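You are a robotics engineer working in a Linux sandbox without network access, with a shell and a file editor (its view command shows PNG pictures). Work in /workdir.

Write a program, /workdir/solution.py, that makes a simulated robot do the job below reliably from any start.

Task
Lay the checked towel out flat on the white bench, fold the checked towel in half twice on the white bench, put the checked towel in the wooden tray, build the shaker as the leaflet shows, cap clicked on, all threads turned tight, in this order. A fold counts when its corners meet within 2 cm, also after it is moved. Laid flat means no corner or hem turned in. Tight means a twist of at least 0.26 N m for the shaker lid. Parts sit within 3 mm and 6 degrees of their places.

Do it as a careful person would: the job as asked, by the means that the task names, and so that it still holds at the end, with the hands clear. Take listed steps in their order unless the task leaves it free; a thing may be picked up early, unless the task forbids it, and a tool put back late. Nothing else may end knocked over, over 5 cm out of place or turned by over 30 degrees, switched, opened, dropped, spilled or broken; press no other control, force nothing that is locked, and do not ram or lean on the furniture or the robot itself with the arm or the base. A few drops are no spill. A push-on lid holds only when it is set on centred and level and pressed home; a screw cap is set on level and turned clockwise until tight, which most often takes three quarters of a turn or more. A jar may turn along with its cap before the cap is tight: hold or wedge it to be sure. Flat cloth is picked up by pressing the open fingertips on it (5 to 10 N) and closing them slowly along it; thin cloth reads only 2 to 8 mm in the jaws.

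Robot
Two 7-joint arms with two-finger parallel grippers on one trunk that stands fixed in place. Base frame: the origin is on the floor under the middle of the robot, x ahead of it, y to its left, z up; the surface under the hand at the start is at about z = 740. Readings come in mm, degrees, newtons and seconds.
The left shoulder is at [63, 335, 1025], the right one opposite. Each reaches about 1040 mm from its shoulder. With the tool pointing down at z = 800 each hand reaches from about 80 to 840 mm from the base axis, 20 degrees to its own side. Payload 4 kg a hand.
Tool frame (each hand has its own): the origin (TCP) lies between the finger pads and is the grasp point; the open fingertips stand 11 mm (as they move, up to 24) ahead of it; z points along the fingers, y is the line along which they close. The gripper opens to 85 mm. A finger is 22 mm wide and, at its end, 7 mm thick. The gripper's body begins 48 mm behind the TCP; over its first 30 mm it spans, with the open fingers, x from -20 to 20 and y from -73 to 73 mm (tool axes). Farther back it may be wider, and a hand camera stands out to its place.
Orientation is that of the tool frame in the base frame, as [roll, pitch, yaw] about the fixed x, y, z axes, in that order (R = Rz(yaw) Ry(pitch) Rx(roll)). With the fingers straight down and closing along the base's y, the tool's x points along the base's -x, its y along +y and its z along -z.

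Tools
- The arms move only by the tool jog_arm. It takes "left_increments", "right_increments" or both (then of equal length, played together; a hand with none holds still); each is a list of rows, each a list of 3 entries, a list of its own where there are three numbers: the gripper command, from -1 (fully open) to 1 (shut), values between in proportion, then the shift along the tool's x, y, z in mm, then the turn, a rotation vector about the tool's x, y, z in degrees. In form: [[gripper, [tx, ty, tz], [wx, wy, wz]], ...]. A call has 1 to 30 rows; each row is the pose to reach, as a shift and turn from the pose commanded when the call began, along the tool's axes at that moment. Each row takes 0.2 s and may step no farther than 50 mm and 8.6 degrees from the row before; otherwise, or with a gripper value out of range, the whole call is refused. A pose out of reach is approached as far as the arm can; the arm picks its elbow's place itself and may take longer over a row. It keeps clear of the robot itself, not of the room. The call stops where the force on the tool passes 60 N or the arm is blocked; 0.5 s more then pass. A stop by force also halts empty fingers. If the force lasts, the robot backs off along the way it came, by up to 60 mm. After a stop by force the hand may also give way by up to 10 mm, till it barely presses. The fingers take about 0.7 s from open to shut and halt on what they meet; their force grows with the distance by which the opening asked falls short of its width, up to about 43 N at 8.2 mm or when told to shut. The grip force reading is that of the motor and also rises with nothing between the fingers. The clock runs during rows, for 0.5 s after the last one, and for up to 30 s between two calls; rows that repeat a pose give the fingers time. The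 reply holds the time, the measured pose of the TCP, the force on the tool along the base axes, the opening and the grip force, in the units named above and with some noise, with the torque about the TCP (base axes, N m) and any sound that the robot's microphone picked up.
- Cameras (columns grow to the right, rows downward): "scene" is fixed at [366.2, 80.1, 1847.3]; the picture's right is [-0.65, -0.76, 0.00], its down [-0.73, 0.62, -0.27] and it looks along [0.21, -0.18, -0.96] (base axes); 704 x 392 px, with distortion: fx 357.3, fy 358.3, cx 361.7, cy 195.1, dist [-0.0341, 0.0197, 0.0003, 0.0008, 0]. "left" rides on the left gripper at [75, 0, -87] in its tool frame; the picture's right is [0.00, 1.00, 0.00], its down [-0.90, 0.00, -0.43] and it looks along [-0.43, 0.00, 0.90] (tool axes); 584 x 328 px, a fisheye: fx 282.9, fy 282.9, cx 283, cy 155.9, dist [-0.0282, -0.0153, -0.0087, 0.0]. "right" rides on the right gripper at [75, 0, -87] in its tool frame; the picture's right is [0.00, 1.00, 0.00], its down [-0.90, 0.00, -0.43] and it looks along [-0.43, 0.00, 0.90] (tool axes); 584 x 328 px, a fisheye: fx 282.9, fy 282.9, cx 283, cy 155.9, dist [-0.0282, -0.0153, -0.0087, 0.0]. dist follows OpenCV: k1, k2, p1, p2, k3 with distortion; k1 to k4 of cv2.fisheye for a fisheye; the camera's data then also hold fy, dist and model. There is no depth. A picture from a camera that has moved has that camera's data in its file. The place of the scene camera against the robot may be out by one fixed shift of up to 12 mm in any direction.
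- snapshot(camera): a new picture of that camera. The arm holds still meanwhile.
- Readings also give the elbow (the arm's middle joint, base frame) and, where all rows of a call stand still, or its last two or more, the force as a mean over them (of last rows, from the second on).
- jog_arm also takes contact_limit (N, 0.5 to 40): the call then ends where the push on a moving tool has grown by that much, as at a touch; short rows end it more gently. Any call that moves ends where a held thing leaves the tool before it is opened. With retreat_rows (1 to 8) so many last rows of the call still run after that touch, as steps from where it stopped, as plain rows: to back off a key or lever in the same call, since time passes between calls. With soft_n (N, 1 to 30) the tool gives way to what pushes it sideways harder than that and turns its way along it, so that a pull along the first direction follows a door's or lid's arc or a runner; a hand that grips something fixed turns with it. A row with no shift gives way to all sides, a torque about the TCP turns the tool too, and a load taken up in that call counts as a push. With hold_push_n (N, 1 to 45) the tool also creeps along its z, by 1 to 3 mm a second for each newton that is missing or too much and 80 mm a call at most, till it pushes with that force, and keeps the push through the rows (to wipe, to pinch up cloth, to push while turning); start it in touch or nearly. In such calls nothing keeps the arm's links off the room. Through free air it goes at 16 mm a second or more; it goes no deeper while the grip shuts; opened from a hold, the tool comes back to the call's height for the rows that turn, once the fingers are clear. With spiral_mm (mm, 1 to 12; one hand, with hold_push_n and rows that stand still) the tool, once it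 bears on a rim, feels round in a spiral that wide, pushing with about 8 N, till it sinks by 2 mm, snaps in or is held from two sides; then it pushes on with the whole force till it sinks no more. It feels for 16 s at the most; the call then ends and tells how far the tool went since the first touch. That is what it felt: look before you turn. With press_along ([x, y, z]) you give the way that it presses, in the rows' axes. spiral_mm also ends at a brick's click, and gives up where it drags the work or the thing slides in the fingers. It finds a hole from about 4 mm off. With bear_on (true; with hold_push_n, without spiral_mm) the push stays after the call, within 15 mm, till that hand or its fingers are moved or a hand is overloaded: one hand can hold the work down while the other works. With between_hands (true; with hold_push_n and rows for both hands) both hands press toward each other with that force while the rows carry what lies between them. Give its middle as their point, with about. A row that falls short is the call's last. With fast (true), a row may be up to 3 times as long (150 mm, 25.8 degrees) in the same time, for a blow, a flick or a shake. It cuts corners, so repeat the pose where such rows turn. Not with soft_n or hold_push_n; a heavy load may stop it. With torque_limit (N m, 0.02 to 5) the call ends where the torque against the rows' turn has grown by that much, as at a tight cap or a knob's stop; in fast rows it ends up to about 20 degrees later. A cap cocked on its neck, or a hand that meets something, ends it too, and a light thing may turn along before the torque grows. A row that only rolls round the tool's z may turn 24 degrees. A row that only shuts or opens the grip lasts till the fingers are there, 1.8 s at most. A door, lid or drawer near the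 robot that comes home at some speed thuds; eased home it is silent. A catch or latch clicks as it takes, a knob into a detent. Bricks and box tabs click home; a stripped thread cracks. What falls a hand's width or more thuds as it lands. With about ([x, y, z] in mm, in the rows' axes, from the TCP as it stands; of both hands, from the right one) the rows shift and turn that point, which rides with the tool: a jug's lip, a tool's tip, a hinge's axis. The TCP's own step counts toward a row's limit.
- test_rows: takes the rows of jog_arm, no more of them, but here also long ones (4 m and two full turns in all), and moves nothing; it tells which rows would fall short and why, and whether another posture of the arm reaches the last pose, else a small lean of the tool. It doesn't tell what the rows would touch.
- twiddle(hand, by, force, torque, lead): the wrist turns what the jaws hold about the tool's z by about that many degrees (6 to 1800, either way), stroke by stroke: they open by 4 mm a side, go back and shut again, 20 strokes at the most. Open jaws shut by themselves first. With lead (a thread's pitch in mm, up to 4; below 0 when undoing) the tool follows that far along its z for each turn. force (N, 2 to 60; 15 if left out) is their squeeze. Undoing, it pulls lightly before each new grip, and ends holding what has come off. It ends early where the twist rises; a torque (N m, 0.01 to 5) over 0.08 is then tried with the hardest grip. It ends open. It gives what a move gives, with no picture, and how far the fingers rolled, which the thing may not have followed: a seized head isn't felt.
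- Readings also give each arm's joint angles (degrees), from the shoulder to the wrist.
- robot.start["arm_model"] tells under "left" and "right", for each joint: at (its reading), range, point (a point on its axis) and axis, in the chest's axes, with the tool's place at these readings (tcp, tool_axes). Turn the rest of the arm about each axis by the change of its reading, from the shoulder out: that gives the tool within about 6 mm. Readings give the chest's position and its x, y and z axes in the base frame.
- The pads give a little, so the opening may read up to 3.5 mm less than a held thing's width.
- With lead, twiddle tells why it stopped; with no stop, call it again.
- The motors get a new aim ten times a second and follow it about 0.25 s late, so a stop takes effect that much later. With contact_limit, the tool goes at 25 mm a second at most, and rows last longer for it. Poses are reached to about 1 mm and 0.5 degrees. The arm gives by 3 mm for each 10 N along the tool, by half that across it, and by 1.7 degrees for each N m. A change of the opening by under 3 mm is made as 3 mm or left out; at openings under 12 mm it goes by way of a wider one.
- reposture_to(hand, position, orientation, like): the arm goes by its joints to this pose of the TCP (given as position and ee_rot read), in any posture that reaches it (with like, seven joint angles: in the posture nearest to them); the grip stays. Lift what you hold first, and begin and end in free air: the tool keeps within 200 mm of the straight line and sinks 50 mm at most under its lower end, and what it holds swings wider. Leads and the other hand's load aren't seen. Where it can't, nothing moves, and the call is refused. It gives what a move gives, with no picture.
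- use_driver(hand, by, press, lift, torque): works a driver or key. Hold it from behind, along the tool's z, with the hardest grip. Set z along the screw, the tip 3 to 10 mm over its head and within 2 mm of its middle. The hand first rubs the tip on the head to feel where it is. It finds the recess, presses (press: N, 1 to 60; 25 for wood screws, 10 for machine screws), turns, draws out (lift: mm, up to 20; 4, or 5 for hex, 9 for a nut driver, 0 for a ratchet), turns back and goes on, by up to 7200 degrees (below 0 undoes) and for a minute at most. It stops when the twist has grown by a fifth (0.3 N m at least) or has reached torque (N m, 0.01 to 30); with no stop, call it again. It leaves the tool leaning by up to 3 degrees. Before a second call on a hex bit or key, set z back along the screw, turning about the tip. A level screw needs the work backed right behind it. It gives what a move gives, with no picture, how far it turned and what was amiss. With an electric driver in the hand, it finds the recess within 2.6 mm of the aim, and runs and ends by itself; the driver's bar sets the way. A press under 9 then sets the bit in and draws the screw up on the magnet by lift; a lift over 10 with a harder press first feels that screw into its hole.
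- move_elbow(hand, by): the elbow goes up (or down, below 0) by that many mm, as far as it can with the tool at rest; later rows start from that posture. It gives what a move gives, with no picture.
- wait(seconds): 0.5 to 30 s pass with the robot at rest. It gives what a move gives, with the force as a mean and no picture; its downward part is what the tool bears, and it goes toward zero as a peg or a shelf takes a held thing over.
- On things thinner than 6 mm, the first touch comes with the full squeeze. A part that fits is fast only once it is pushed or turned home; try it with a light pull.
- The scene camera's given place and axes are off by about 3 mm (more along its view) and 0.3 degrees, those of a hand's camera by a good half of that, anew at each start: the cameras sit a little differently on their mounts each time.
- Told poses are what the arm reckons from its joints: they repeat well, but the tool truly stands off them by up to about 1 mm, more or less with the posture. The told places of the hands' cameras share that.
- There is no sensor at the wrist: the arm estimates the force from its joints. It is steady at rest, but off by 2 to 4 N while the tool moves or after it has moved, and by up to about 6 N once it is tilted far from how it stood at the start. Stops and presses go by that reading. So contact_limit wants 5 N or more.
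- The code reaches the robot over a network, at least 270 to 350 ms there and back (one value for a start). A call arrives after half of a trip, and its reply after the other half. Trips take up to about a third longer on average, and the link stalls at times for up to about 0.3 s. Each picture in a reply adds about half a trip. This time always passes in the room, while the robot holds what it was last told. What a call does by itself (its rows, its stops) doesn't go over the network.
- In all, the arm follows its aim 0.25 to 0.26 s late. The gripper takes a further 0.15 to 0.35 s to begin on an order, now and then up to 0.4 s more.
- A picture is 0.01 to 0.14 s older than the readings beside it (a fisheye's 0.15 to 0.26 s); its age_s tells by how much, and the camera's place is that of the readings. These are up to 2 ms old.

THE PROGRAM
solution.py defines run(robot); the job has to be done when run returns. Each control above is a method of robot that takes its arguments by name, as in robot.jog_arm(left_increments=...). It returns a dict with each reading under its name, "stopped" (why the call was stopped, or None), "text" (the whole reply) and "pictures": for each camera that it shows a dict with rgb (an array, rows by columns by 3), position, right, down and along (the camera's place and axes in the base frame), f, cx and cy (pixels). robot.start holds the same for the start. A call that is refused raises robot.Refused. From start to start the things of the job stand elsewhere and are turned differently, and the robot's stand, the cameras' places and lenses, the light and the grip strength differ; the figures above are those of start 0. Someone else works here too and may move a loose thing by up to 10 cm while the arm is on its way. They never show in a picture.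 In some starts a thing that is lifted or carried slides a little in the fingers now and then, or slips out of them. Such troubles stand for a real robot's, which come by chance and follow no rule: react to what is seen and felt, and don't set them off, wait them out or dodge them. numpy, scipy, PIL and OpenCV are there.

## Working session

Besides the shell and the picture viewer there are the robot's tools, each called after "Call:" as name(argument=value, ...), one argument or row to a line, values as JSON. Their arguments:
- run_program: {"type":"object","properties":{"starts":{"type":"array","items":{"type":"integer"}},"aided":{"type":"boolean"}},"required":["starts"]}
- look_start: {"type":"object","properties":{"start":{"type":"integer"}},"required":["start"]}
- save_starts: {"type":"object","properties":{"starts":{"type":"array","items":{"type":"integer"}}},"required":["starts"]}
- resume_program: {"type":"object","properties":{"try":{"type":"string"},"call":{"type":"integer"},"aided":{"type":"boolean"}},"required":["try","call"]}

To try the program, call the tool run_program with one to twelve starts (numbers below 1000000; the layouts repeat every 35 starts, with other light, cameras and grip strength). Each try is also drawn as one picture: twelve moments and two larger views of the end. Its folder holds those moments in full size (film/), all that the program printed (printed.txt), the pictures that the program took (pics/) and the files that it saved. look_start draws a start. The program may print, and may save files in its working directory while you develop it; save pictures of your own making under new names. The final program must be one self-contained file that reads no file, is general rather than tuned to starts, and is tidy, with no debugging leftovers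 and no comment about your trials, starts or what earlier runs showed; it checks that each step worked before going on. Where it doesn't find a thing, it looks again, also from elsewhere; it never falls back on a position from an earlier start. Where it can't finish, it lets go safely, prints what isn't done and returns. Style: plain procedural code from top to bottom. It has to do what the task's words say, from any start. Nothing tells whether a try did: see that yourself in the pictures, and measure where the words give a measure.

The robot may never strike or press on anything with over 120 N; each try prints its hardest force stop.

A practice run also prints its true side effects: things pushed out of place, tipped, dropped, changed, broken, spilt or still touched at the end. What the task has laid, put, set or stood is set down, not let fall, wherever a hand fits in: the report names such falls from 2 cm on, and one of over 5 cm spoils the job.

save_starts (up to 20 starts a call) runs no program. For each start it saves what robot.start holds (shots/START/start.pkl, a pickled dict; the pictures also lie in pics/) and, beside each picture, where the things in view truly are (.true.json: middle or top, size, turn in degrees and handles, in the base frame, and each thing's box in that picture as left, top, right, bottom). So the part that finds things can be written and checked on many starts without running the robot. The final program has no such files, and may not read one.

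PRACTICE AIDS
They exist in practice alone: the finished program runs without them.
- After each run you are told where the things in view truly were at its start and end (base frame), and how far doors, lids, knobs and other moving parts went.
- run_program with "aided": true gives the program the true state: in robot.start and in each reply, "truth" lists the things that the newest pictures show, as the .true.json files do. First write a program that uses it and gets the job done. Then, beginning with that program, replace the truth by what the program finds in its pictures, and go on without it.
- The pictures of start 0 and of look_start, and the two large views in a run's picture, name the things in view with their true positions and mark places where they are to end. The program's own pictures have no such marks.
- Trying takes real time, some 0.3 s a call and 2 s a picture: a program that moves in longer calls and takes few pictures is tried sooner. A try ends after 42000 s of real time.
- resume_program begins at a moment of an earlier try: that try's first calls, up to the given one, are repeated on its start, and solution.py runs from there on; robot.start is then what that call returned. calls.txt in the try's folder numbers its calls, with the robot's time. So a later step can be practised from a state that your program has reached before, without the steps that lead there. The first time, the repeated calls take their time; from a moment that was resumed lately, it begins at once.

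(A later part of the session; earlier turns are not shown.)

```bash
cd /workdir; cat src/d_shaker.py
```

```text
# ---------------------------------------------------------------- the shaker's parts

# Width in the jaws, opening to come down with, radius; over the part's foot: where the fingertips meet something, where they hold.
PARTS = {"strainer": (9.3, 24, 27, 22, 24), "ball": (39, 60, 21, 0, 5), "ring": (60, 80, 32, 0, 1.5),
         "lid": (60.5, 80, 32, 0, 5), "cap": (26.7, 48, 15, 0, 6)}
# Height of a part's foot over the bench when it has been set on, how much more means that it stands on a rim, spirals to try then.
SEATS = {"strainer": (129, 8, (5, 8)), "ring": (124.5, 14, ()), "lid": (143, 3, (5,)), "cap": (157.5, 7, (5, 8))}
RIM = 151  # height of the bottle's mouth
# Where the right hand looks over the parts: ahead of the bench's edge, to the left of the towel's middle, pitch.
LOOKOUTS = ((160, -223, 0), (290, -263, -20), (130, -70, 0), (320, -90, -10), (90, -330, 0))

loose = {}  # the parts still to be put in, and where they were last seen
misses = {}  # how often a part would not go on


def open_bench(name):
    """A test for the points where this part may lie."""
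    taken = [(loose["strainer"], 35)] if name == "ball" and loose.get("strainer") is not None else []
    if scene.get("held"):
        taken += [(scene["work"] + [0, y], radius) for y, radius in ((0, 45), (70, 80), (150, 90))]
    taken += [(p, 22) for p in scene["outline"][::60]]
    rim = tray_rim(-50, 600)

    def test(points):
        x, y = points[..., 0], points[..., 1]
        far = np.maximum(scene["foot"](y) + 10, scene["edge"] + 410) if name in PARTS else scene["edge"] + 450
        good = (x > scene["edge"] - 5) & (x < far) & (y < rim - 10)
        for (a, b), radius in taken:
            good &= (x - a) ** 2 + (y - b) ** 2 > radius ** 2
        return good
    return test


def note_parts(pics):
    centre = np.array([scene["edge"] + 215, scene["middle"][1] - 170])
    for name in loose:
        test = open_bench(name)
        place, score = max((spot(pic, name, centre, 330, allowed=test) for pic in pics), key=lambda found: found[1])
        loose[name] = place if score >= 1 else None
        log("    >> seen", name, place.round(), round(float(score), 1))  #dev
    if not scene.get("held"):
        scene["bottle"] = bottle_pose(pics, centre, 330, open_bench("bottle"))
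        log("    >> seen bottle", scene["bottle"])  #dev


def fly(p, yaw=0, tilt=UPRIGHT):
    """Takes the empty right hand to a place, over the top of everything."""
    r = lean("right", p, yaw, tilt)
    if np.linalg.norm((p - pos("right"))[:2]) > 130 or np.linalg.norm(turn_vector(r @ rot("right").T)) > 25:
        if pos("right")[2] < TOP + 215:
            move("right", np.r_[pos("right")[:2], TOP + 230])
        above = np.r_[p[:2], max(p[2], TOP + 230)]
        swing("right", above, lean("right", above, yaw, tilt))
    move("right", p, r, 85)


def survey(wanted=None):
    """Looks over the parts from two places, and from more as long as the wanted one is not seen."""
    pics = []
    for x, y, pitch in LOOKOUTS:
        fly(np.array([scene["edge"] + x, scene["middle"][1] + y, TOP + 270]), 0, (0, pitch, 0))
        mark("survey")  #dev
        pics.append(snap("right"))
        if len(pics) >= 2:
            note_parts(pics)
            if wanted is None or dict(loose, bottle=scene["bottle"])[wanted] is not None:
                return pics
    raise Trouble(f"the {wanted} was not found")


def locate(name):
    """Looks at a part from right above it, and gives that picture."""
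    for _ in range(6):
        if loose[name] is None:
            survey(name)
        guess = loose[name]
        if scene.get("held") and np.linalg.norm(guess - scene["work"]) < 110:
            step_aside(guess)
        fly(np.r_[guess, TOP + 190])
        mark("close " + name)  #dev
        pic = snap("right")
        place, score = spot(pic, name, guess, 110, allowed=open_bench(name))
        log("    >> close", name, (place - scene["bias"]).round(1), round(float(score), 1))  #dev
        loose[name] = place - scene["bias"] if score >= 1 else None
        if score >= 1 and np.linalg.norm(place - guess) < 25:
            return pic
    raise Trouble(f"the {name} was not found")


def obstacles(*but):
    """What stands about on the bench, as (place, radius, top)."""
    things = [(place, PARTS[name][2] + 22 * (name == "ring"), TOP + 48) for name, place in loose.items() if place is not None and name not in but]
    if scene["bottle"] and "bottle" not in but:
        middle, tilt, _ = scene["bottle"]
        things.append((middle[:2], 34 if tilt < 20 else 80, TOP + 174))
    return things


def lowest(place, r, drop, things):
    """The lowest height at which the right hand, with a load that reaches down by drop, clears everything here."""
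    outline = ((place, 48, -drop), (place, 78, 30), (place + 75 * r[:2, 0], 38, 55))
    return max([TOP + 20 + drop] + [top + 10 - under for centre, radius, top in things for p, reach, under in outline
                                    if np.linalg.norm(p - centre) < radius + reach])


def free_yaw(centre, opening, things, tried):
    """The least turn of the hand, away from those tried, at which its fingers, and beside the bottle its body, have room."""
    def room(yaw):
        ahead, across = heading(yaw)[:2], heading(yaw + 90)[:2]
        fingers = [(centre + side * across * (opening / 2 + s), 12) for side in (1, -1) for s in (0, 12)]
        body = [(centre + side * across * 55, 22) for side in (1, -1)] + [(centre + 75 * ahead, 35)]
        return min([6] + [np.linalg.norm(p - place) - radius - reach for place, radius, top in things
                          for p, reach in fingers + body * (top > TOP + 60)])
    return max(range(-90, 91, 10), key=lambda yaw: room(yaw) - abs(yaw) / 30 - sum(9 * heading(yaw - t)[0] ** 16 for t in tried))


def grasp(name):
    """Feels for the surface beside a part and takes the part. Gives the TCP's place as seen from the middle of its foot."""
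    width, opening, _, met, held = PARTS[name]
    tried = []
    for _ in range(6):
        pic, centre, things = locate(name), loose[name], obstacles(name, "ring" if name == "ball" else None)
        loop = [(centre + 44 * heading(loop_heading(pic, centre, TOP + 12))[:2], 24, TOP)] if name == "ring" else []
        yaw = free_yaw(centre, opening, things + loop, tried)
        r = lean("right", np.r_[centre, TOP + 70], yaw)
        place, reach = centre - 10 * r[:2, 2], tip_reach(opening)
        if abs(yaw) > 25:
            swing("right", np.r_[place, TOP + 200], r)
        move("right", np.r_[place, max(TOP + 58 + reach, lowest(place, r, reach, things))], r, opening)
        touched = sink("right", TOP - 7 + met + reach)
        level = pos("right")[2] - reach - met
        log("    >> touch", name, yaw, touched, round(level, 1))  #dev
        if touched and level < TOP + (19 if name == "ball" else 12):
            play({"right": [(np.r_[place, level + held + tip_reach(width)], r, opening)] * 2})
            jaws("right", 0)
            log("    >> got", name, gap("right"))  #dev
            if holds(name):
                return pos("right") - np.r_[centre, level]
            jaws("right", opening)
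        else:
            tried.append(yaw)
        move("right", np.r_[place, TOP + 190])
    raise Trouble(f"the {name} could not be picked up")


def holds(name):
    width, slack = (60, 6) if name == "bottle" else (PARTS[name][0], 9 if name == "ball" else 4.5)
    return abs(gap("right") - width) < slack


def bring(name, grip, place):
    """Carries a part low over the bench to above this place. Tells whether it is still in the fingers."""
    start, r, things = pos("right")[:2], rot("right"), obstacles(name)
    stops = np.linspace(start, place + grip[:2], 2 + int(np.linalg.norm(place + grip[:2] - start) / 28))
    heights = [lowest(p, r, grip[2], things) for p in stops]
    way = [np.r_[p, max(heights[max(k - 1, 0):k + 2])] for k, p in enumerate(stops)] + [np.r_[stops[-1], heights[-1]]] * 2
    way[0][2] = max(way[0][2], pos("right")[2])
    play({"right": [(p, r, 0) for p in way]})
    if holds(name):
        return True
    log("    >> SLIPPED", name)  #dev
    if name in loose:
        loose[name] = pos("right")[:2] if pos("right")[2] - grip[2] < TOP + 70 else None
    rise()
    return False


def rise(z=TOP + 230):
    move("right", np.r_[pos("right")[:2], max(z, pos("right")[2])], step=30)


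def set_down(name, grip, place):
    if bring(name, grip, place):
        sink("right", TOP - 8 + grip[2])
        jaws("right", PARTS[name][1])
        loose[name] = place
        rise(TOP + 190)


def free_place(pics, near):
    """An even, empty place among the parts."""
    points = grid((scene["edge"] + 200, scene["middle"][1] - 265), 190, TOP + 4, 2.0)
    steps = [np.hypot(*np.gradient(cv2.GaussianBlur(np.log(sample(pic, points).mean(-1) + 0.1), (7, 7), 0))) for pic in pics]
    seen = np.isfinite(steps)
    even = seen.any(0) & (np.where(seen, steps, 0).sum(0) < 0.05 * seen.sum(0))
    room = np.minimum(2 * cv2.distanceTransform(np.uint8(even), cv2.DIST_L2, 3), 30)
    for place, radius, _ in obstacles():
        room += np.minimum(np.linalg.norm(points[..., :2] - place, axis=-1) - radius - 50, 0)
    inside = (abs(points[..., 0] - scene["edge"] - 250) < 125) & (abs(points[..., 1] - points[..., 1].mean()) < 55)
    score = np.where(inside, room - np.linalg.norm(points[..., :2] - near, axis=-1) / 60, -999)
    return points[np.unravel_index(score.argmax(), score.shape)][:2]


def make_room(pics):
    """Moves the parts that lie where the towel is to be spread. Tells whether the hand went over to them."""
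    def in_the_way():
        return [name for name, place in loose.items() if place is not None and place[1] > scene["middle"][1] - WIDE / 2 - 28]
    note_parts(pics)
    if not in_the_way():
        return False
    move("left", pos("left") + [0, 100, 0])
    pics = survey()
    for _ in range(4):
        for name in in_the_way():
            place = free_place(pics, loose[name])
            log("    >> clear", name, place)  #dev
            set_down(name, grasp(name), place)
    rise()
    return True


# ---------------------------------------------------------------- the bottle

def locate_bottle():
    for _ in range(6):
        if scene["bottle"] is None:
            survey("bottle")
        guess = scene["bottle"][0][:2]
        fly(np.r_[guess, TOP + 250])
        mark("close bottle")  #dev
        scene["bottle"] = bottle_pose([snap("right")], guess, 180, open_bench("bottle"))
        log("    >> close bottle", scene["bottle"])  #dev
        if scene["bottle"] and np.linalg.norm(scene["bottle"][0][:2] - guess) < 30:
            return scene["bottle"]
    raise Trouble("the bottle was not found")


def raise_bottle(middle, tilt, az):
    """Stands a toppled bottle up. Where the hand can't get at it for that, it lays it nearer, with its mouth ahead."""
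    p, yaw = middle + 12 * bottle_axis(tilt, az), float(np.clip(az, -160, 170))
    for pitch in np.arange(tilt - (58 if abs(az) < 60 else 90), -41, -1):
        r = turn(UP * yaw) @ turn([0, pitch, 0]) @ down(0)
        if wrist_span("right", p, r) < 716:
            break
    slant, (x, y) = tilt - pitch, scene["work"]
    swing("right", p - 70 * r[:, 2] + 70 * UP, r)
    move("right", p - 70 * r[:, 2], r, 85)
    move("right", p - 2 * r[:, 2], step=15, contact_limit=12)
    jaws("right", 0)
    if slant < 76:
        place, height, r = np.array([max(x + 60, 560), y]), 87, turn(UP * -10) @ turn([0, -slant, 0]) @ down(0)
    else:
        place, height, r = np.array([min(x, 520), y - 20]), 31, turn([0, 90 - slant, 0]) @ down(0)
    log("    >> raise", slant, pitch, yaw, gap("right"))  #dev
    if holds("bottle"):
        move("right", p + [-25, 0, 90], step=20)
    if holds("bottle"):
        swing("right", np.r_[place, TOP + 160], r)
    if holds("bottle"):
        move("right", np.r_[place, TOP + height + 16], step=20)
        sink("right", TOP + height - 12)
    scene["bottle"] = (pos("right"), 0, 0)
    jaws("right", 85)
    move("right", pos("right") - 60 * rot("right")[:, 2] + 10 * UP, step=20)
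    rise(TOP + 260)


def shift_bottle(centre):
    """Carries the standing bottle to the work place. Tells whether it got there."""
    r = lean("right", np.r_[centre, TOP + 185], 0)
    move("right", np.r_[centre, TOP + 185], r)
    if not move("right", np.r_[centre, TOP + 118], step=15, contact_limit=10):
        jaws("right", 0)
    there = holds("bottle") and bring("bottle", np.array([0, 0, 118]), scene["work"]) and sink("right", TOP + 100)
    scene["bottle"] = (pos("right"), 0, 0)
    jaws("right", 85)
    rise(TOP + 250)
    return there


def hold_bottle():
    """The left hand takes the bottle from the side. Tells whether it has it."""
    r = turn(heading(-175) * 60) @ down(95)
    p = np.r_[scene["work"] - 6 * heading(-85)[:2], TOP + 63]
    swing("left", np.r_[scene["work"] + [0, 190], TOP + 190], r)
    move("left", p - 80 * r[:, 2], r, 85)
    move("left", p, step=15)
    jaws("left", 0)
    scene["held"] = abs(gap("left") - 59) < 6
    if not scene["held"]:
        release_bottle()
    return scene["held"]


def step_aside(place):
    """The left hand carries the bottle away from a part that has come to lie beside it."""
    x, y = scene["work"]
    choices = np.clip([place[0] - 135, place[0] + 135], max(scene["edge"] + 70, 380), min(scene["edge"] + 340, 670))
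    shift = max(choices, key=lambda to: min(abs(to - place[0]), 120) + 30 * ((to - place[0]) * (x - place[0]) > 0)) - x
    log("    >> step aside", shift)  #dev
    rise()
    play({"left": [here("left", 0, (shift * s, 0, z)) for s, z in ((0, 6), (0.25, 8), (0.5, 8), (0.75, 8), (1, 8), (1, 4), (1, 0), (1, 0))]})
    scene["work"] = np.array([x + shift, y])
    scene["bottle"] = (np.r_[scene["work"], TOP + 75], 0, 0)


def release_bottle():
    jaws("left", 85)
    move("left", pos("left") - 110 * rot("left")[:, 2])
    move("left", pos("left") + [0, 90, 70])


def stand_bottle():
    scene.update(outline=np.empty((0, 2)), bottle=None)
    scene["work"] = np.array([min(scene["edge"] + 250, 580), min(scene["middle"][1] - 3, tray_rim(100, 400) - 170)])
    clear = np.r_[scene["work"] + [0, 380], TOP + 260]
    move("left", clear, lean("left", clear, -90), 85)
    placed = False
    for _ in range(10):
        middle, tilt, az = locate_bottle()
        if tilt > 20:
            raise_bottle(middle, tilt, az)
            placed = False
        elif not placed or np.linalg.norm(middle[:2] - scene["work"]) > 10:
            placed = shift_bottle(middle[:2])
        elif hold_bottle():
            scene["bottle"] = (np.r_[scene["work"], TOP + 75], 0, 0)
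            return
    raise Trouble("the bottle could not be stood up and held")


# ---------------------------------------------------------------- building the shaker

def side_place():
    """A clear place beside the bottle."""
    x, y = scene["work"] + [110, -95]
    return np.array([min(x, scene["foot"](y) - 65), y])


def hook_on(grip, aside):
    """Dips one side of the ring or lid down beside the neck, draws that side against the neck and levels it there."""
    r = rot("right")

    def pose(offset, z, tilt):
        slant = turn([0, tilt, 0]) @ turn(UP * -bearing(r[:, 0]))
        return np.r_[scene["work"] + [offset, aside], TOP + RIM + z] + slant @ grip, slant @ r, 0
    dip = [(4, z, 12) for z in (20, 20, 12, 6, 3, 1.5, 1.5)] + [(offset, 1.5, 12) for offset in (2, 0, -1.5, -2.5, -2.5)]
    play({"right": [pose(*step) for step in dip + [(-2.5, 0, 8), (-2.5, -1.5, 4), (-2.5, -3, 0), (-1, -4, 0), (0, -4, 0)]]})


def seat(name, grip):
    """Lowers the held part on to the bottle, feeling round for its place if it bears on a rim. Tells whether it went in."""
    height, slack, spirals = SEATS[name]
    if name in ("ring", "lid"):
        hook_on(grip, (0, 1.5, -1.5, 3, -3)[misses[name] % 5])
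        log("    >> hooked", now["reply"]["right_force"])  #dev
    for spiral in (*spirals, 0):
        sink("right", TOP + height + grip[2] - 6)
        log("    >> seat", name, round(pos("right")[2] - grip[2], 1), ((pos("right") - grip)[:2] - scene["work"]).round(1))  #dev
        tw("seat " + name, "right")  #dev
        if pos("right")[2] - grip[2] < TOP + height + slack:
            return holds(name)
        if spiral and holds(name):
            bear({"right": [here("right", 0)] * 3}, 10, spiral_mm=spiral, press_along=downward("right"))
    return False


def fit(name, finish):
    """Fetches a part, brings it over the bottle and finishes it there. The lid and the cap are first set level on the bench."""
    misses[name] = 0
    for _ in range(7):
        grip = grasp(name)
        if name in ("lid", "cap") and np.linalg.norm(loose[name] - side_place()) > 20:
            set_down(name, grip, side_place())
        elif bring(name, grip, scene["work"]):
            if finish(name, grip):
                del loose[name]
                rise()
                return
            misses[name] += 1
            rise(TOP + 190 + grip[2])
            set_down(name, grip, side_place())
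    raise Trouble(f"the {name} could not be put on")


def drop_in(name, grip):
    if sink("right", TOP + 147 + grip[2], 8):
        return False
    jaws("right", 52)
    return True


def set_on(name, grip):
    if not seat(name, grip):
        return False
    jaws("right", PARTS[name][1] - 8)
    return True


def twist(by, **options):
    """Turns the lid stroke by stroke. Gives how far the fingers rolled, and whether the twist rose."""
    stopped = call("twiddle", hand="right", by=by, force=20, lead=math.copysign(3.5, by), **options)
    now["right"] = gap("right")
    return abs(float(re.search(r"fingers rolled: (\S+)", now["reply"]["text"])[1])), "torque" in stopped


def screw_on(name, grip):
    if not seat(name, grip):
        return False
    total, tight = 0, False
    while not tight and total < 2000:
        rolled_by, tight = twist(1080, torque=0.42)
        total += max(rolled_by, 1 if tight else 300)
    tw("screwed", "right")  #dev
    if tight and total > 250:
        jaws("right", 76)
        return True
    twist(-total - 180 if tight else -180)
    jaws("right", 0)
    return False


def clicked():
    return bool(re.search("snap|click", now["heard"]))


def press_cap():
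    """Presses on the cap with the shut fingertips, by steps up to 54 N, and gives way to what pushes them aside."""
    move("right", np.r_[pos("right")[:2], TOP + 215], step=15)
    jaws("right", 0)
    sink("right", TOP + 192)
    step = -6 * UP
    for _ in range(6):
        play({"right": [here("right", 0, step * s) for s in (0.35, 0.7, 1, 1, 1)]})
        step = 0.2 * (now["reply"]["right_force"] - 54 * UP)
        if clicked():
            break
    tw("pressed again", "right")  #dev
    move("right", pos("right") + 25 * UP, step=5)


def click_on(name, grip):
    now["heard"] = ""
    if not seat(name, grip):
        return False
    bear({"right": [here("right", 0)] * 10}, 45, press_along=downward("right"))
    tw("pressed", "right")  #dev
    jaws("right", 40)
    for _ in range(3):
        if not clicked():
            press_cap()
    if not clicked():
        raise Trouble("the cap was not heard to click")
    return True


def true_up_camera():
    """The strainer in the bottle's mouth is at a known place: where the camera sees it tells the camera's own error."""
    fly(np.r_[scene["work"], TOP + 300])
    mark("bias")  #dev
    place, score = spot(snap("right"), "strainer", scene["work"], 15, TOP + SEATS["strainer"][0])
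    log("    >> bias", (place - scene["work"]).round(1), round(float(score), 1))  #dev
    if score >= 1 and np.linalg.norm(place - scene["work"]) < 6:
        scene["bias"] = place - scene["work"]


def build_shaker():
    stand_bottle()
    fit("ball", drop_in)
    fit("strainer", set_on)
    true_up_camera()
    fit("ring", set_on)
    fit("lid", screw_on)
    fit("cap", click_on)
    release_bottle()
    tw("end", "right")  #dev


# ---------------------------------------------------------------- the job

def spread_towel():
    pics = find_scene()
    if make_room(pics) | nudge_tray() | nudge_leaflet():
        pics = look_down(scene["middle"])
        scene["foot"] = leaflet_foot(pics, scene["middle"][1], scene["edge"] + 385, scene["edge"] + 560)
        log("    >> foot", [round(scene["foot"](scene["middle"][1] + y)) for y in (-156, 156)])  #dev
    lay_flat(pics)


def let_go_safely():
    """Lowers what the hands hold till it is borne, opens them and draws them back."""
    holding = [hand for hand in HANDS if now[hand] == 0 and gap(hand) > 0.4 and not (hand == "left" and scene.get("held"))]
    hanging = [hand for hand in holding if gap(hand) < 7 and pos(hand)[2] > TOP + 170]
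    try:
        if hanging:
            ahead = max(0, scene["edge"] + 250 - min(pos(hand)[0] for hand in hanging))
            glide({hand: here(hand, 0, (ahead, 0, 0)) for hand in hanging})
        for hand in holding:
            move(hand, pos(hand) - UP * max(0, tip(hand)[2] - TOP - 15), step=5, contact_limit=8)
    except (Trouble, now["robot"].Refused):
        print("What the hands hold could not be lowered all the way.")
    for hand in reversed(HANDS):
        try:
            jaws(hand, min(85, gap(hand) + 25))
            move(hand, pos(hand) - 70 * rot(hand)[:, 2] + 30 * UP, step=20)
        except (Trouble, now["robot"].Refused):
            print(f"The {hand} hand could not be drawn back.")


def run(robot):
    for memory in (now, aim, scene, loose):
        memory.clear()
    now.update(robot=robot, reply=robot.start, heard="", left=85, right=85)
    scene.update(bias=np.zeros(2))
    loose.update(dict.fromkeys(PARTS))
    steps = [("laying the towel flat", spread_towel), ("the first fold", fold_across), ("the second fold", fold_along),
             ("putting the towel in the tray", put_in_tray), ("building the shaker", build_shaker)]
    return dev_run(steps)  #dev
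    for k, (_, step) in enumerate(steps):
        try:
            step()
        except (Trouble, robot.Refused) as trouble:
            let_go_safely()
            print(f"Stopped: {trouble}. Not done: {', '.join(name for name, _ in steps[k:])}.")
            return
    print("The towel lies folded in the tray and the shaker is built.")
```

```bash
cd /workdir; cat src/b_eyes.py; cat ed.py; cat build.py
```

```text
# ---------------------------------------------------------------- pictures

PITCH = 39.0  # of the towel's checks


def bent(pic, angle):
    """Distance from the picture's centre, in focal lengths, of a ray at this angle to the camera's axis."""
    k = pic["dist"]
    return angle * (1 + k[0] * angle ** 2 + k[1] * angle ** 4 + k[2] * angle ** 6 + k[3] * angle ** 8)


def project(pic, points):
    d = np.asarray(points, float) - pic["position"]
    x, y, z = d @ np.array(pic["right"]), d @ np.array(pic["down"]), d @ np.array(pic["along"])
    r = np.hypot(x, y) + 1e-9
    scale = bent(pic, np.minimum(np.arctan2(r, z), 1.3)) / r
    return np.stack([pic["cx"] + pic["f"] * scale * x, pic["cy"] + pic["fy"] * scale * y], -1)


def prepared(pic, opening):
    """A hand camera's picture with the bench scaled to white, and with the pixels that the fingers leave free."""
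    rgb = pic["rgb"].astype(np.float32)
    middle = rgb[:190, 70:-70].reshape(-1, 3)
    low, high = np.percentile(middle.min(1), (55, 92))
    white = np.median(middle[(middle.min(1) >= low) & (middle.min(1) <= high)], 0)
    y, x = np.indices(rgb.shape[:2])
    x, y = (x - pic["cx"]) / pic["f"], (y - pic["cy"]) / pic["fy"]
    angles = np.linspace(0, 1.3, 100)
    angle = np.interp(np.hypot(x, y), bent(pic, angles), angles)
    z = np.hypot(x, y) / np.tan(angle + 1e-9) + 1e-9
    back = np.maximum(0.90 * y + 0.43 * z, 1e-6)
    ahead = 64 * (0.90 * z - 0.43 * y) / back - 87
    aside = abs(x) / back
    finger = (86 * aside > opening / 2 - 4) & ((64 * aside < opening / 2 + 14) | (ahead < -14))
    hidden = (ahead < -38) | (ahead < tip_reach(opening) + 3) & finger
    return dict(pic, rgb=rgb / white, free=~hidden & (angle < 0.98))


def snap(hand):
    reply = now["robot"].snapshot(camera=hand)
    log_snap(hand, reply)  #dev
    return prepared(reply["pictures"][hand], gap(hand))


def sample(pic, points, image=None):
    """The picture's values at a grid of points; nan where it does not show them."""
    uv = project(pic, points).astype(np.float32)
    image = (pic["rgb"] if image is None else image).astype(np.float32)
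    image[~pic["free"]] = math.nan
    return cv2.remap(image, uv[..., 0], uv[..., 1], cv2.INTER_LINEAR, borderValue=(math.nan,) * 3)


def grid(centre, half, z, step):
    a = np.arange(-half, half + step / 2, step)
    x, y = np.meshgrid(centre[0] + a, centre[1] + a, indexing="ij")
    return np.stack([x, y, np.full_like(x, z)], -1)


def disc(mm, step=2.0):
    n = int(mm / step) | 1
    return cv2.getStructuringElement(cv2.MORPH_ELLIPSE, (n, n))


def ramp(v, low, high):
    return np.clip((v - low) / (high - low), 0, 1).astype(np.float32)


def hue(pic, name):
    """How much each pixel has the colour of a thing, from 0 to 1."""
    rgb = cv2.GaussianBlur(pic["rgb"], (0, 0), 0.7)
    r, g, b = np.moveaxis(rgb / (rgb.sum(-1, keepdims=True) + 0.15), -1, 0)
    if name == "cap":
        return ramp(g - b, 0.06, 0.2) * ramp(g - r, 0.0, 0.04)
    if name == "ring":
        return cv2.morphologyEx(ramp(r - b, 0.08, 0.3) * ramp(r - g, 0.04, 0.14), cv2.MORPH_TOPHAT, disc(44))
    if name == "lid":
        return ramp(b - r, 0.08, 0.2) * ramp(b - g, 0.04, 0.1)
    if name == "bottle":
        return ramp(np.minimum(g, b) - r, 0.02, 0.06) * ramp(g - b, -0.07, -0.04)
    if name == "tray":
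        return ramp(r - b, 0.08, 0.16) * ramp(g - b, 0.0, 0.03)
    plain = 1 - ramp(np.ptp(rgb, axis=-1) / (rgb.mean(-1) + 0.1), 0.25, 0.45)
    if name == "strainer":
        return np.log(rgb.mean(-1) + 0.1) * plain
    grey = np.log(rgb.mean(-1) + 0.1)
    return np.minimum(abs(grey - cv2.medianBlur(grey, 5)) + abs(grey - cv2.GaussianBlur(grey, (0, 0), 2)) / 2, 0.15) * cv2.erode(plain, disc(14)) / 0.15


def band(inner, outer, step, reach):
    r = np.linalg.norm(grid((0, 0), reach, 0, step), axis=-1)
    k = ramp(r, inner - step / 2, inner + step / 2) ** (inner > 0) * (1 - ramp(r, outer - step / 2, outer + step / 2))
    return k / k.sum()


LOOKS = {"ball": (19, (9, 18), (23, 28), 0.2), "strainer": (22, (20, 25), (8, 17), 0.45), "ring": (6, (26, 30), (14, 23), 0.3),
         "lid": (14, (0, 29), (33, 39), 0.5), "cap": (10, (0, 13), (16, 21), 0.5)}


def spot(pic, name, centre, half, foot=TOP + 4, allowed=None):
    """The best match of a small part in a picture: its place and how clear it is (1 is the least that counts)."""
    height, inside, outside, least = LOOKS[name]
    points = grid(centre, half + 42, foot + height, 1.5)
    like = sample(pic, points, hue(pic, name))
    seen = np.isfinite(like).astype(np.float32)
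    plus, minus = band(*inside, 1.5, 42), band(*outside, 1.5, 42)
    mean = lambda image, kernel: cv2.filter2D(image, -1, kernel, borderType=cv2.BORDER_CONSTANT)
    like = np.nan_to_num(like)
    score = mean(like, plus) / (mean(seen, plus) + 1e-6) - mean(like, minus) / (mean(seen, minus) + 1e-6)
    good = (mean(seen, plus) > 0.9) & (mean(seen, minus) > 0.7) & (np.linalg.norm(points[..., :2] - centre[:2], axis=-1) < half)
    if allowed:
        good &= allowed(points)
    score = np.where(good, score, 0)
    i, j = np.unravel_index(score.argmax(), score.shape)
    near = np.linalg.norm(points - points[i, j], axis=-1) < 7
    weight = np.maximum(score[near] - 0.85 * score[i, j], 0) + 1e-9
    return weight @ points[near][:, :2] / weight.sum(), score[i, j] / least


def loop_heading(pic, centre, z):
    """The direction in which the ring's loop stands out."""
    turns = np.arange(0, 360, 5)
    like = sample(pic, np.array([[np.r_[centre, z] + r * heading(a) for r in range(36, 56, 2)] for a in turns]), hue(pic, "ring"))
    return bearing(np.nansum(like, 1) @ np.array([heading(a) for a in turns]))


def bottle_axis(tilt, az):
    return heading(az) * math.sin(math.radians(tilt)) + UP * math.cos(math.radians(tilt))


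def bottle_middle(x, y, tilt):
    return np.array([x, y, TOP + 2 + 75 * math.cos(math.radians(tilt)) + 29 * math.sin(math.radians(tilt))])


def bottle_misfit(views, x, y, tilt, az):
    """How badly the outline of a bottle in this pose matches the teal in the pictures: -1 is a perfect match."""
    axis, side = bottle_axis(tilt, az), heading(az + 90)
    angles = np.linspace(0, 2 * math.pi, 24, endpoint=False)[:, None]
    circle = np.cos(angles) * side + np.sin(angles) * np.cross(axis, side)
    shell = bottle_middle(x, y, tilt) + np.vstack([r * circle + along * axis for along, r in ((-75, 29), (50, 29), (75, 26.5))])
    gain = total = 0
    for pic, like in views:
        outline = np.zeros(like.shape, np.uint8)
        cv2.fillConvexPoly(outline, cv2.convexHull(np.int32(project(pic, shell) * 16)), 255, cv2.LINE_AA, 4)
        outline = outline * pic["free"] / np.float32(255)
        gain += np.sum(outline * (2 * like - 1))
        total += like.sum()
    return -gain / max(total, 1)


def bottle_pose(pics, centre, half, allowed):
    """Fits a cylinder to the teal: its middle, its tilt and the heading of its mouth."""
    points = grid(centre, half, TOP + 30, 3.0)
    views, blobs = [], []
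    for pic in pics:
        like = hue(pic, "bottle") * pic["free"]
        blob = cv2.morphologyEx(np.uint8(like > 0.5), cv2.MORPH_CLOSE, disc(30))
        count, labels = cv2.connectedComponents(cv2.morphologyEx(blob, cv2.MORPH_OPEN, disc(30)))
        found = [(sample(pic, points, labels == k) > 0.5) & allowed(points) for k in range(1, count)]
        if found and max(map(np.sum, found)) > 150:
            k = np.argmax(list(map(np.sum, found)))
            contours = cv2.findContours(np.uint8(labels == k + 1), cv2.RETR_EXTERNAL, cv2.CHAIN_APPROX_SIMPLE)[0]
            body = cv2.drawContours(np.zeros_like(blob), contours, -1, 1, -1)
            views.append((pic, np.maximum(like * cv2.dilate(body, disc(14)), cv2.erode(body, disc(10)))))
            blobs.append((pic["position"][:2], points[found[k]][:, :2]))
    if not views:
        return None
    eye, blob = max(blobs, key=lambda b: len(b[1]))
    c = blob.mean(0)
    az = bearing(np.linalg.svd(blob - c, full_matrices=False)[2][0])

    def fit(pose, start, steps):
        f = minimize(lambda v: bottle_misfit(views, *pose(v)), start, method="Nelder-Mead",
                     options=dict(initial_simplex=np.vstack([start, start + np.diag(steps)]), xatol=0.3, fatol=1e-3, maxfev=170))
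        return f.fun, pose(f.x)
    fits = [fit(lambda v: (*v, 0, 0), c + (eye - c) * 0.2, (12, 12))]
    if fits[0][0] > -0.88:
        fits += [fit(lambda v: (*v[:2], np.clip(v[2], 50, 90), v[3]), np.r_[c, 80, a], (15, 15, -20, 12)) for a in (az, az + 180)]
    misfit, (x, y, tilt, az) = min(fits)
    middle = bottle_middle(x, y, tilt)
    if tilt > 78:
        ends = np.array([[middle + 20 * UP + heading(az) * way * k for k in range(52, 66)] for way in (1, -1)])
        shade = np.nanmean([np.nanmean(sample(pic, ends), (1, 2)) for pic, _ in views], 0)
        tilt, az = 90, az + 180 * (shade[0] < shade[1])
    return (middle, tilt, (az + 180) % 360 - 180) if misfit < -0.5 else None


def dark_checks(pic, z):
    """Where the dark squares of the towel's pattern lie."""
    points = grid(np.array(pic["position"]) + 60 * np.array(pic["along"]), 330, z, 2.0)
    grey = sample(pic, points).mean(-1)
    seen = np.isfinite(grey)
    grey = cv2.GaussianBlur(np.where(seen, grey, 0.9), (0, 0), 1.3)
    lows = (grey <= cv2.erode(grey, np.ones((9, 9)))) & (cv2.erode(np.uint8(seen), np.ones((7, 7))) > 0)
    lows[:12] = lows[-12:] = lows[:, :12] = lows[:, -12:] = False
    angles = np.arange(24) * math.pi / 12
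    found = []
    for i, j in np.argwhere(lows):
        ring = grey[np.round(i + 8 * np.cos(angles)).astype(int), np.round(j + 8 * np.sin(angles)).astype(int)]
        if grey[i, j] < 0.52 * np.median(ring) and np.percentile(ring, 20) > 1.45 * grey[i, j]:
            weight = np.maximum(0.6 * grey[i, j] + 0.4 * np.percentile(ring, 20) - grey[i - 4:i + 5, j - 4:j + 5], 0)
            found.append(np.tensordot(weight, points[i - 4:i + 5, j - 4:j + 5, :2]) / weight.sum())
    return found


def lattice(pics, z):
    """The largest patch of dark squares in rows and columns: {(row, column): place}, rows counted from the far one, columns from the right."""
    dots = []
    for pic in pics:
        for p in dark_checks(pic, z):
            twin = [k for k, q in enumerate(dots) if np.linalg.norm(p - q) < 14]
            if twin:
                dots[twin[0]] = (dots[twin[0]] + p) / 2
            else:
                dots.append(p)
    dots = np.array(dots).reshape(-1, 2)
    best, tried = {}, set()
    for seed in range(len(dots)):
        d = dots - dots[seed]
        d = d[abs(np.linalg.norm(d, axis=1) - PITCH) < 5]
        if seed in tried or len(d) != 4:
            continue
        axes = np.array([d[d[:, 0].argmax()], d[d[:, 1].argmax()]])
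        if abs(np.linalg.det(axes)) < 0.85 * PITCH ** 2 or axes[0, 0] < 0.85 * PITCH:
            continue
        cells, used, todo = {(0, 0): dots[seed]}, {seed}, [(0, 0)]
        for i, j in todo:
            for step in ((1, 0), (-1, 0), (0, 1), (0, -1)):
                cell = (i + step[0], j + step[1])
                miss = np.linalg.norm(dots - cells[i, j] - step @ axes, axis=1)
                k = miss.argmin()
                if cell not in cells and k not in used and miss[k] < 11:
                    cells[cell] = dots[k]
                    used.add(k)
                    todo.append(cell)
        tried |= used
        best = max(best, cells, key=len)
    if len(best) < 12:
        return {}
    index = np.array(list(best))
    right = max(range(index[:, 1].min(), index[:, 1].max()), key=lambda j: ((index[:, 1] >= j) & (index[:, 1] < j + 8)).sum() + 2 * (index[:, 1] == j).sum())
    far = max((i for i in index[:, 0] if (index[:, 0] == i).sum() >= 5), default=index[:, 0].max())
    return {(far - i, j - right): p for (i, j), p in best.items() if i <= far and 0 <= j - right < 8}


def check_at(cells, row, column):
    """The place of a square, reckoned from the nearest ones seen, and the towel's two directions there."""
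    index, places = np.array(list(cells), float), np.array(list(cells.values()))
    away = abs(index - [row, column]) @ [1, 1.5]
    weight = 1 / (1 + away[:, None] ** 2 / 9)
    axes = np.linalg.lstsq(np.c_[index, np.ones(len(index))] * weight, places * weight, rcond=None)[0][:2]
    k = away.argmin()
    return places[k] + ([row, column] - index[k]) @ axes, -unit(axes[0]), unit(axes[1])


def towel_outline(pics, centre, half):
    """Points of the bench that the towel covers."""
    points = grid(centre, half, TOP + 3, 2.0)
    dots = np.array([p for pic in pics for p in dark_checks(pic, TOP + 3)]).reshape(-1, 2)
    apart = np.linalg.norm(dots[:, None] - dots, axis=-1)
    dots = dots[(abs(apart - PITCH) < 6).sum(1) >= 2]
    cover = np.zeros(points.shape[:2], np.uint8)
    for i, j in np.int32((dots - points[0, 0, :2]) / 2):
        cv2.circle(cover, (j, i), 15, 1, -1)
    count, labels, stats, _ = cv2.connectedComponentsWithStats(cover)
    if count < 2 or stats[1:, 4].max() < 5000:
        return None
    return points[labels == 1 + stats[1:, 4].argmax()][:, :2]


def line_strength(pics, origin, angle, xs, ys):
    """For lines across the bench at these distances from origin: the share of each that shows an edge."""
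    x, y = np.meshgrid(xs, ys, indexing="ij")
    points = np.r_[origin, TOP] + x[..., None] * heading(angle) + y[..., None] * heading(angle + 90)
    shares = []
    for pic in pics:
        shade = cv2.GaussianBlur(np.log(sample(pic, points) + 0.1), (3, 5), 0)
        step = abs(np.gradient(shade, axis=0)).max(-1) / (xs[1] - xs[0])
        seen = np.isfinite(step)
        shares.append((np.where(seen, np.tanh(step / 0.03), 0).sum(1), seen.sum(1)))
    return sum(s[0] for s in shares) / np.maximum(sum(s[1] for s in shares), len(ys) / 2)


def front_edge(pics, y, near, far):
    """The x of the bench's front edge, between near and far: the last clear edge that runs right across."""
    found = []
    for pic in pics:
        xs = np.arange(near, far, 1.0)
        share = line_strength([pic], (0, y), 0, xs, np.arange(-130, 131, 3.0))
        if share.max() > 0.6:
            k = np.flatnonzero(share > 0.85 * share.max())[-1]
            weight = np.maximum(share - 0.7 * share.max(), 0) * (abs(xs - xs[k]) < 9)
            found.append(weight @ xs / weight.sum())
    return np.mean(found) if found and np.ptp(found) < 12 else None


def leaflet_foot(pics, y, near, far):
    """The first long edge behind the work: a function that gives its x at any y."""
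    xs = np.arange(near, far, 2.0)
    turns = np.arange(-24, 25, 1.5)
    share = np.array([line_strength(pics, (0, y) + heading(0)[:2] * near, a, xs - near, np.arange(-150, 151, 5.0)) for a in turns])
    if share.max() < 0.33:
        return lambda at: far + 0 * at
    best = share.max(1).argmax()
    x = xs[np.flatnonzero(share[best] > 0.5 * share.max())[0]]
    a = math.radians(turns[best])
    return lambda at: near + (x - near) / math.cos(a) - math.tan(a) * (at - y)


def tray_pose(pics, centre, edge):
    """The middle of the tray and the heading of its long side."""
    points = grid(centre, 360, TOP + 20, 4.0)
    likes = np.array([sample(pic, points, hue(pic, "tray")) for pic in pics])
    seen = np.isfinite(likes) & (points[..., 0] > edge + 15)
    like = np.where(seen, 2 * likes - 1, 0).sum(0) / np.maximum(seen.sum(0), 1)
    plate = grid((0, 0), 200, 0, 4.0)
    best = (0,)
    for angle in np.arange(-45, 45, 1.5):
        out = np.maximum(abs(plate @ heading(angle)) - 145, abs(plate @ heading(angle + 90)) - 110)
        kernel = np.clip(-out / 2, -1, 1) * (out < 16) * np.where(out < -16, 0.3, 1)
        score = cv2.filter2D(np.float32(like), -1, np.float32(kernel / abs(kernel).sum()), borderType=cv2.BORDER_CONSTANT)
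        i, j = np.unravel_index(score.argmax(), score.shape)
        best = max(best, (score[i, j], angle, i, j))
    return (points[best[2:]][:2], best[1]) if best[0] > 0.3 else None


def hem_reach(pics, cells):
    """How far the stripes run on beyond the far row of squares, column by column."""
    reach = []
    for column in range(8):
        p, u, w = check_at(cells, 0, column)
        points = np.array([[np.r_[p + u * k + w * s, TOP + 3] for s in range(-16, 17, 2)] for k in range(10, 46, 2)])
        pic = max(pics, key=lambda q: (np.isfinite(sample(q, points)).sum(), -np.linalg.norm(q["position"][:2] - p)))
        grey = sample(pic, points).mean(-1)
        sides = grey[:, -3:].mean(1) if column < 7 else grey[:, :3].mean(1)
        ended = grey[:, 5:12].min(1) > 0.8 * np.minimum(sides, grey[:, :3].mean(1))
        reach.append(8 + 2 * np.argmax(np.r_[ended, True]))
    return np.array(reach)


def end_check(pic, guess, along, across, slack=6):
    """The square near guess that lies farthest along and across."""
    dots = [p for p in dark_checks(pic, TOP + 4) if np.linalg.norm(p - guess) < 125]
    paired = [p for p in dots if np.linalg.norm(p - guess) < 75
              and any(abs(np.linalg.norm(p - q) - PITCH) < slack and (p - q) @ along > 30 for q in dots)]
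    return max(paired, key=lambda p: p @ (along + across), default=None)
def sub(f,a,b):
    s=open(f).read(); assert s.count(a)>=1,(f,a[:60]); open(f,'w').write(s.replace(a,b,1))
def between(f,a,b,new):
    s=open(f).read(); i=s.index(a); j=s.index(b,i); open(f,'w').write(s[:i]+new+s[j:])
A='/workdir/src/a_motion.py';C='/workdir/src/c_towel.py';B='/workdir/src/b_eyes.py';D='/workdir/src/d_shaker.py';Z='/workdir/src/z_dev.py'
import sys,re
src=''.join(open('/workdir/src/'+f).read() for f in('a_motion.py','b_eyes.py','c_towel.py','d_shaker.py'))
if sys.argv[1]=='dev':
    src+=open('/workdir/src/z_dev.py').read()+'\n\n'+open('/workdir/which.py').readline()+open('/workdir/src/variants.py').read()
else:
    src=''.join(l for l in src.splitlines(True) if not l.rstrip().endswith('#dev'))
open(sys.argv[2] if len(sys.argv)>2 else '/workdir/solution.py','w').write(src)
```

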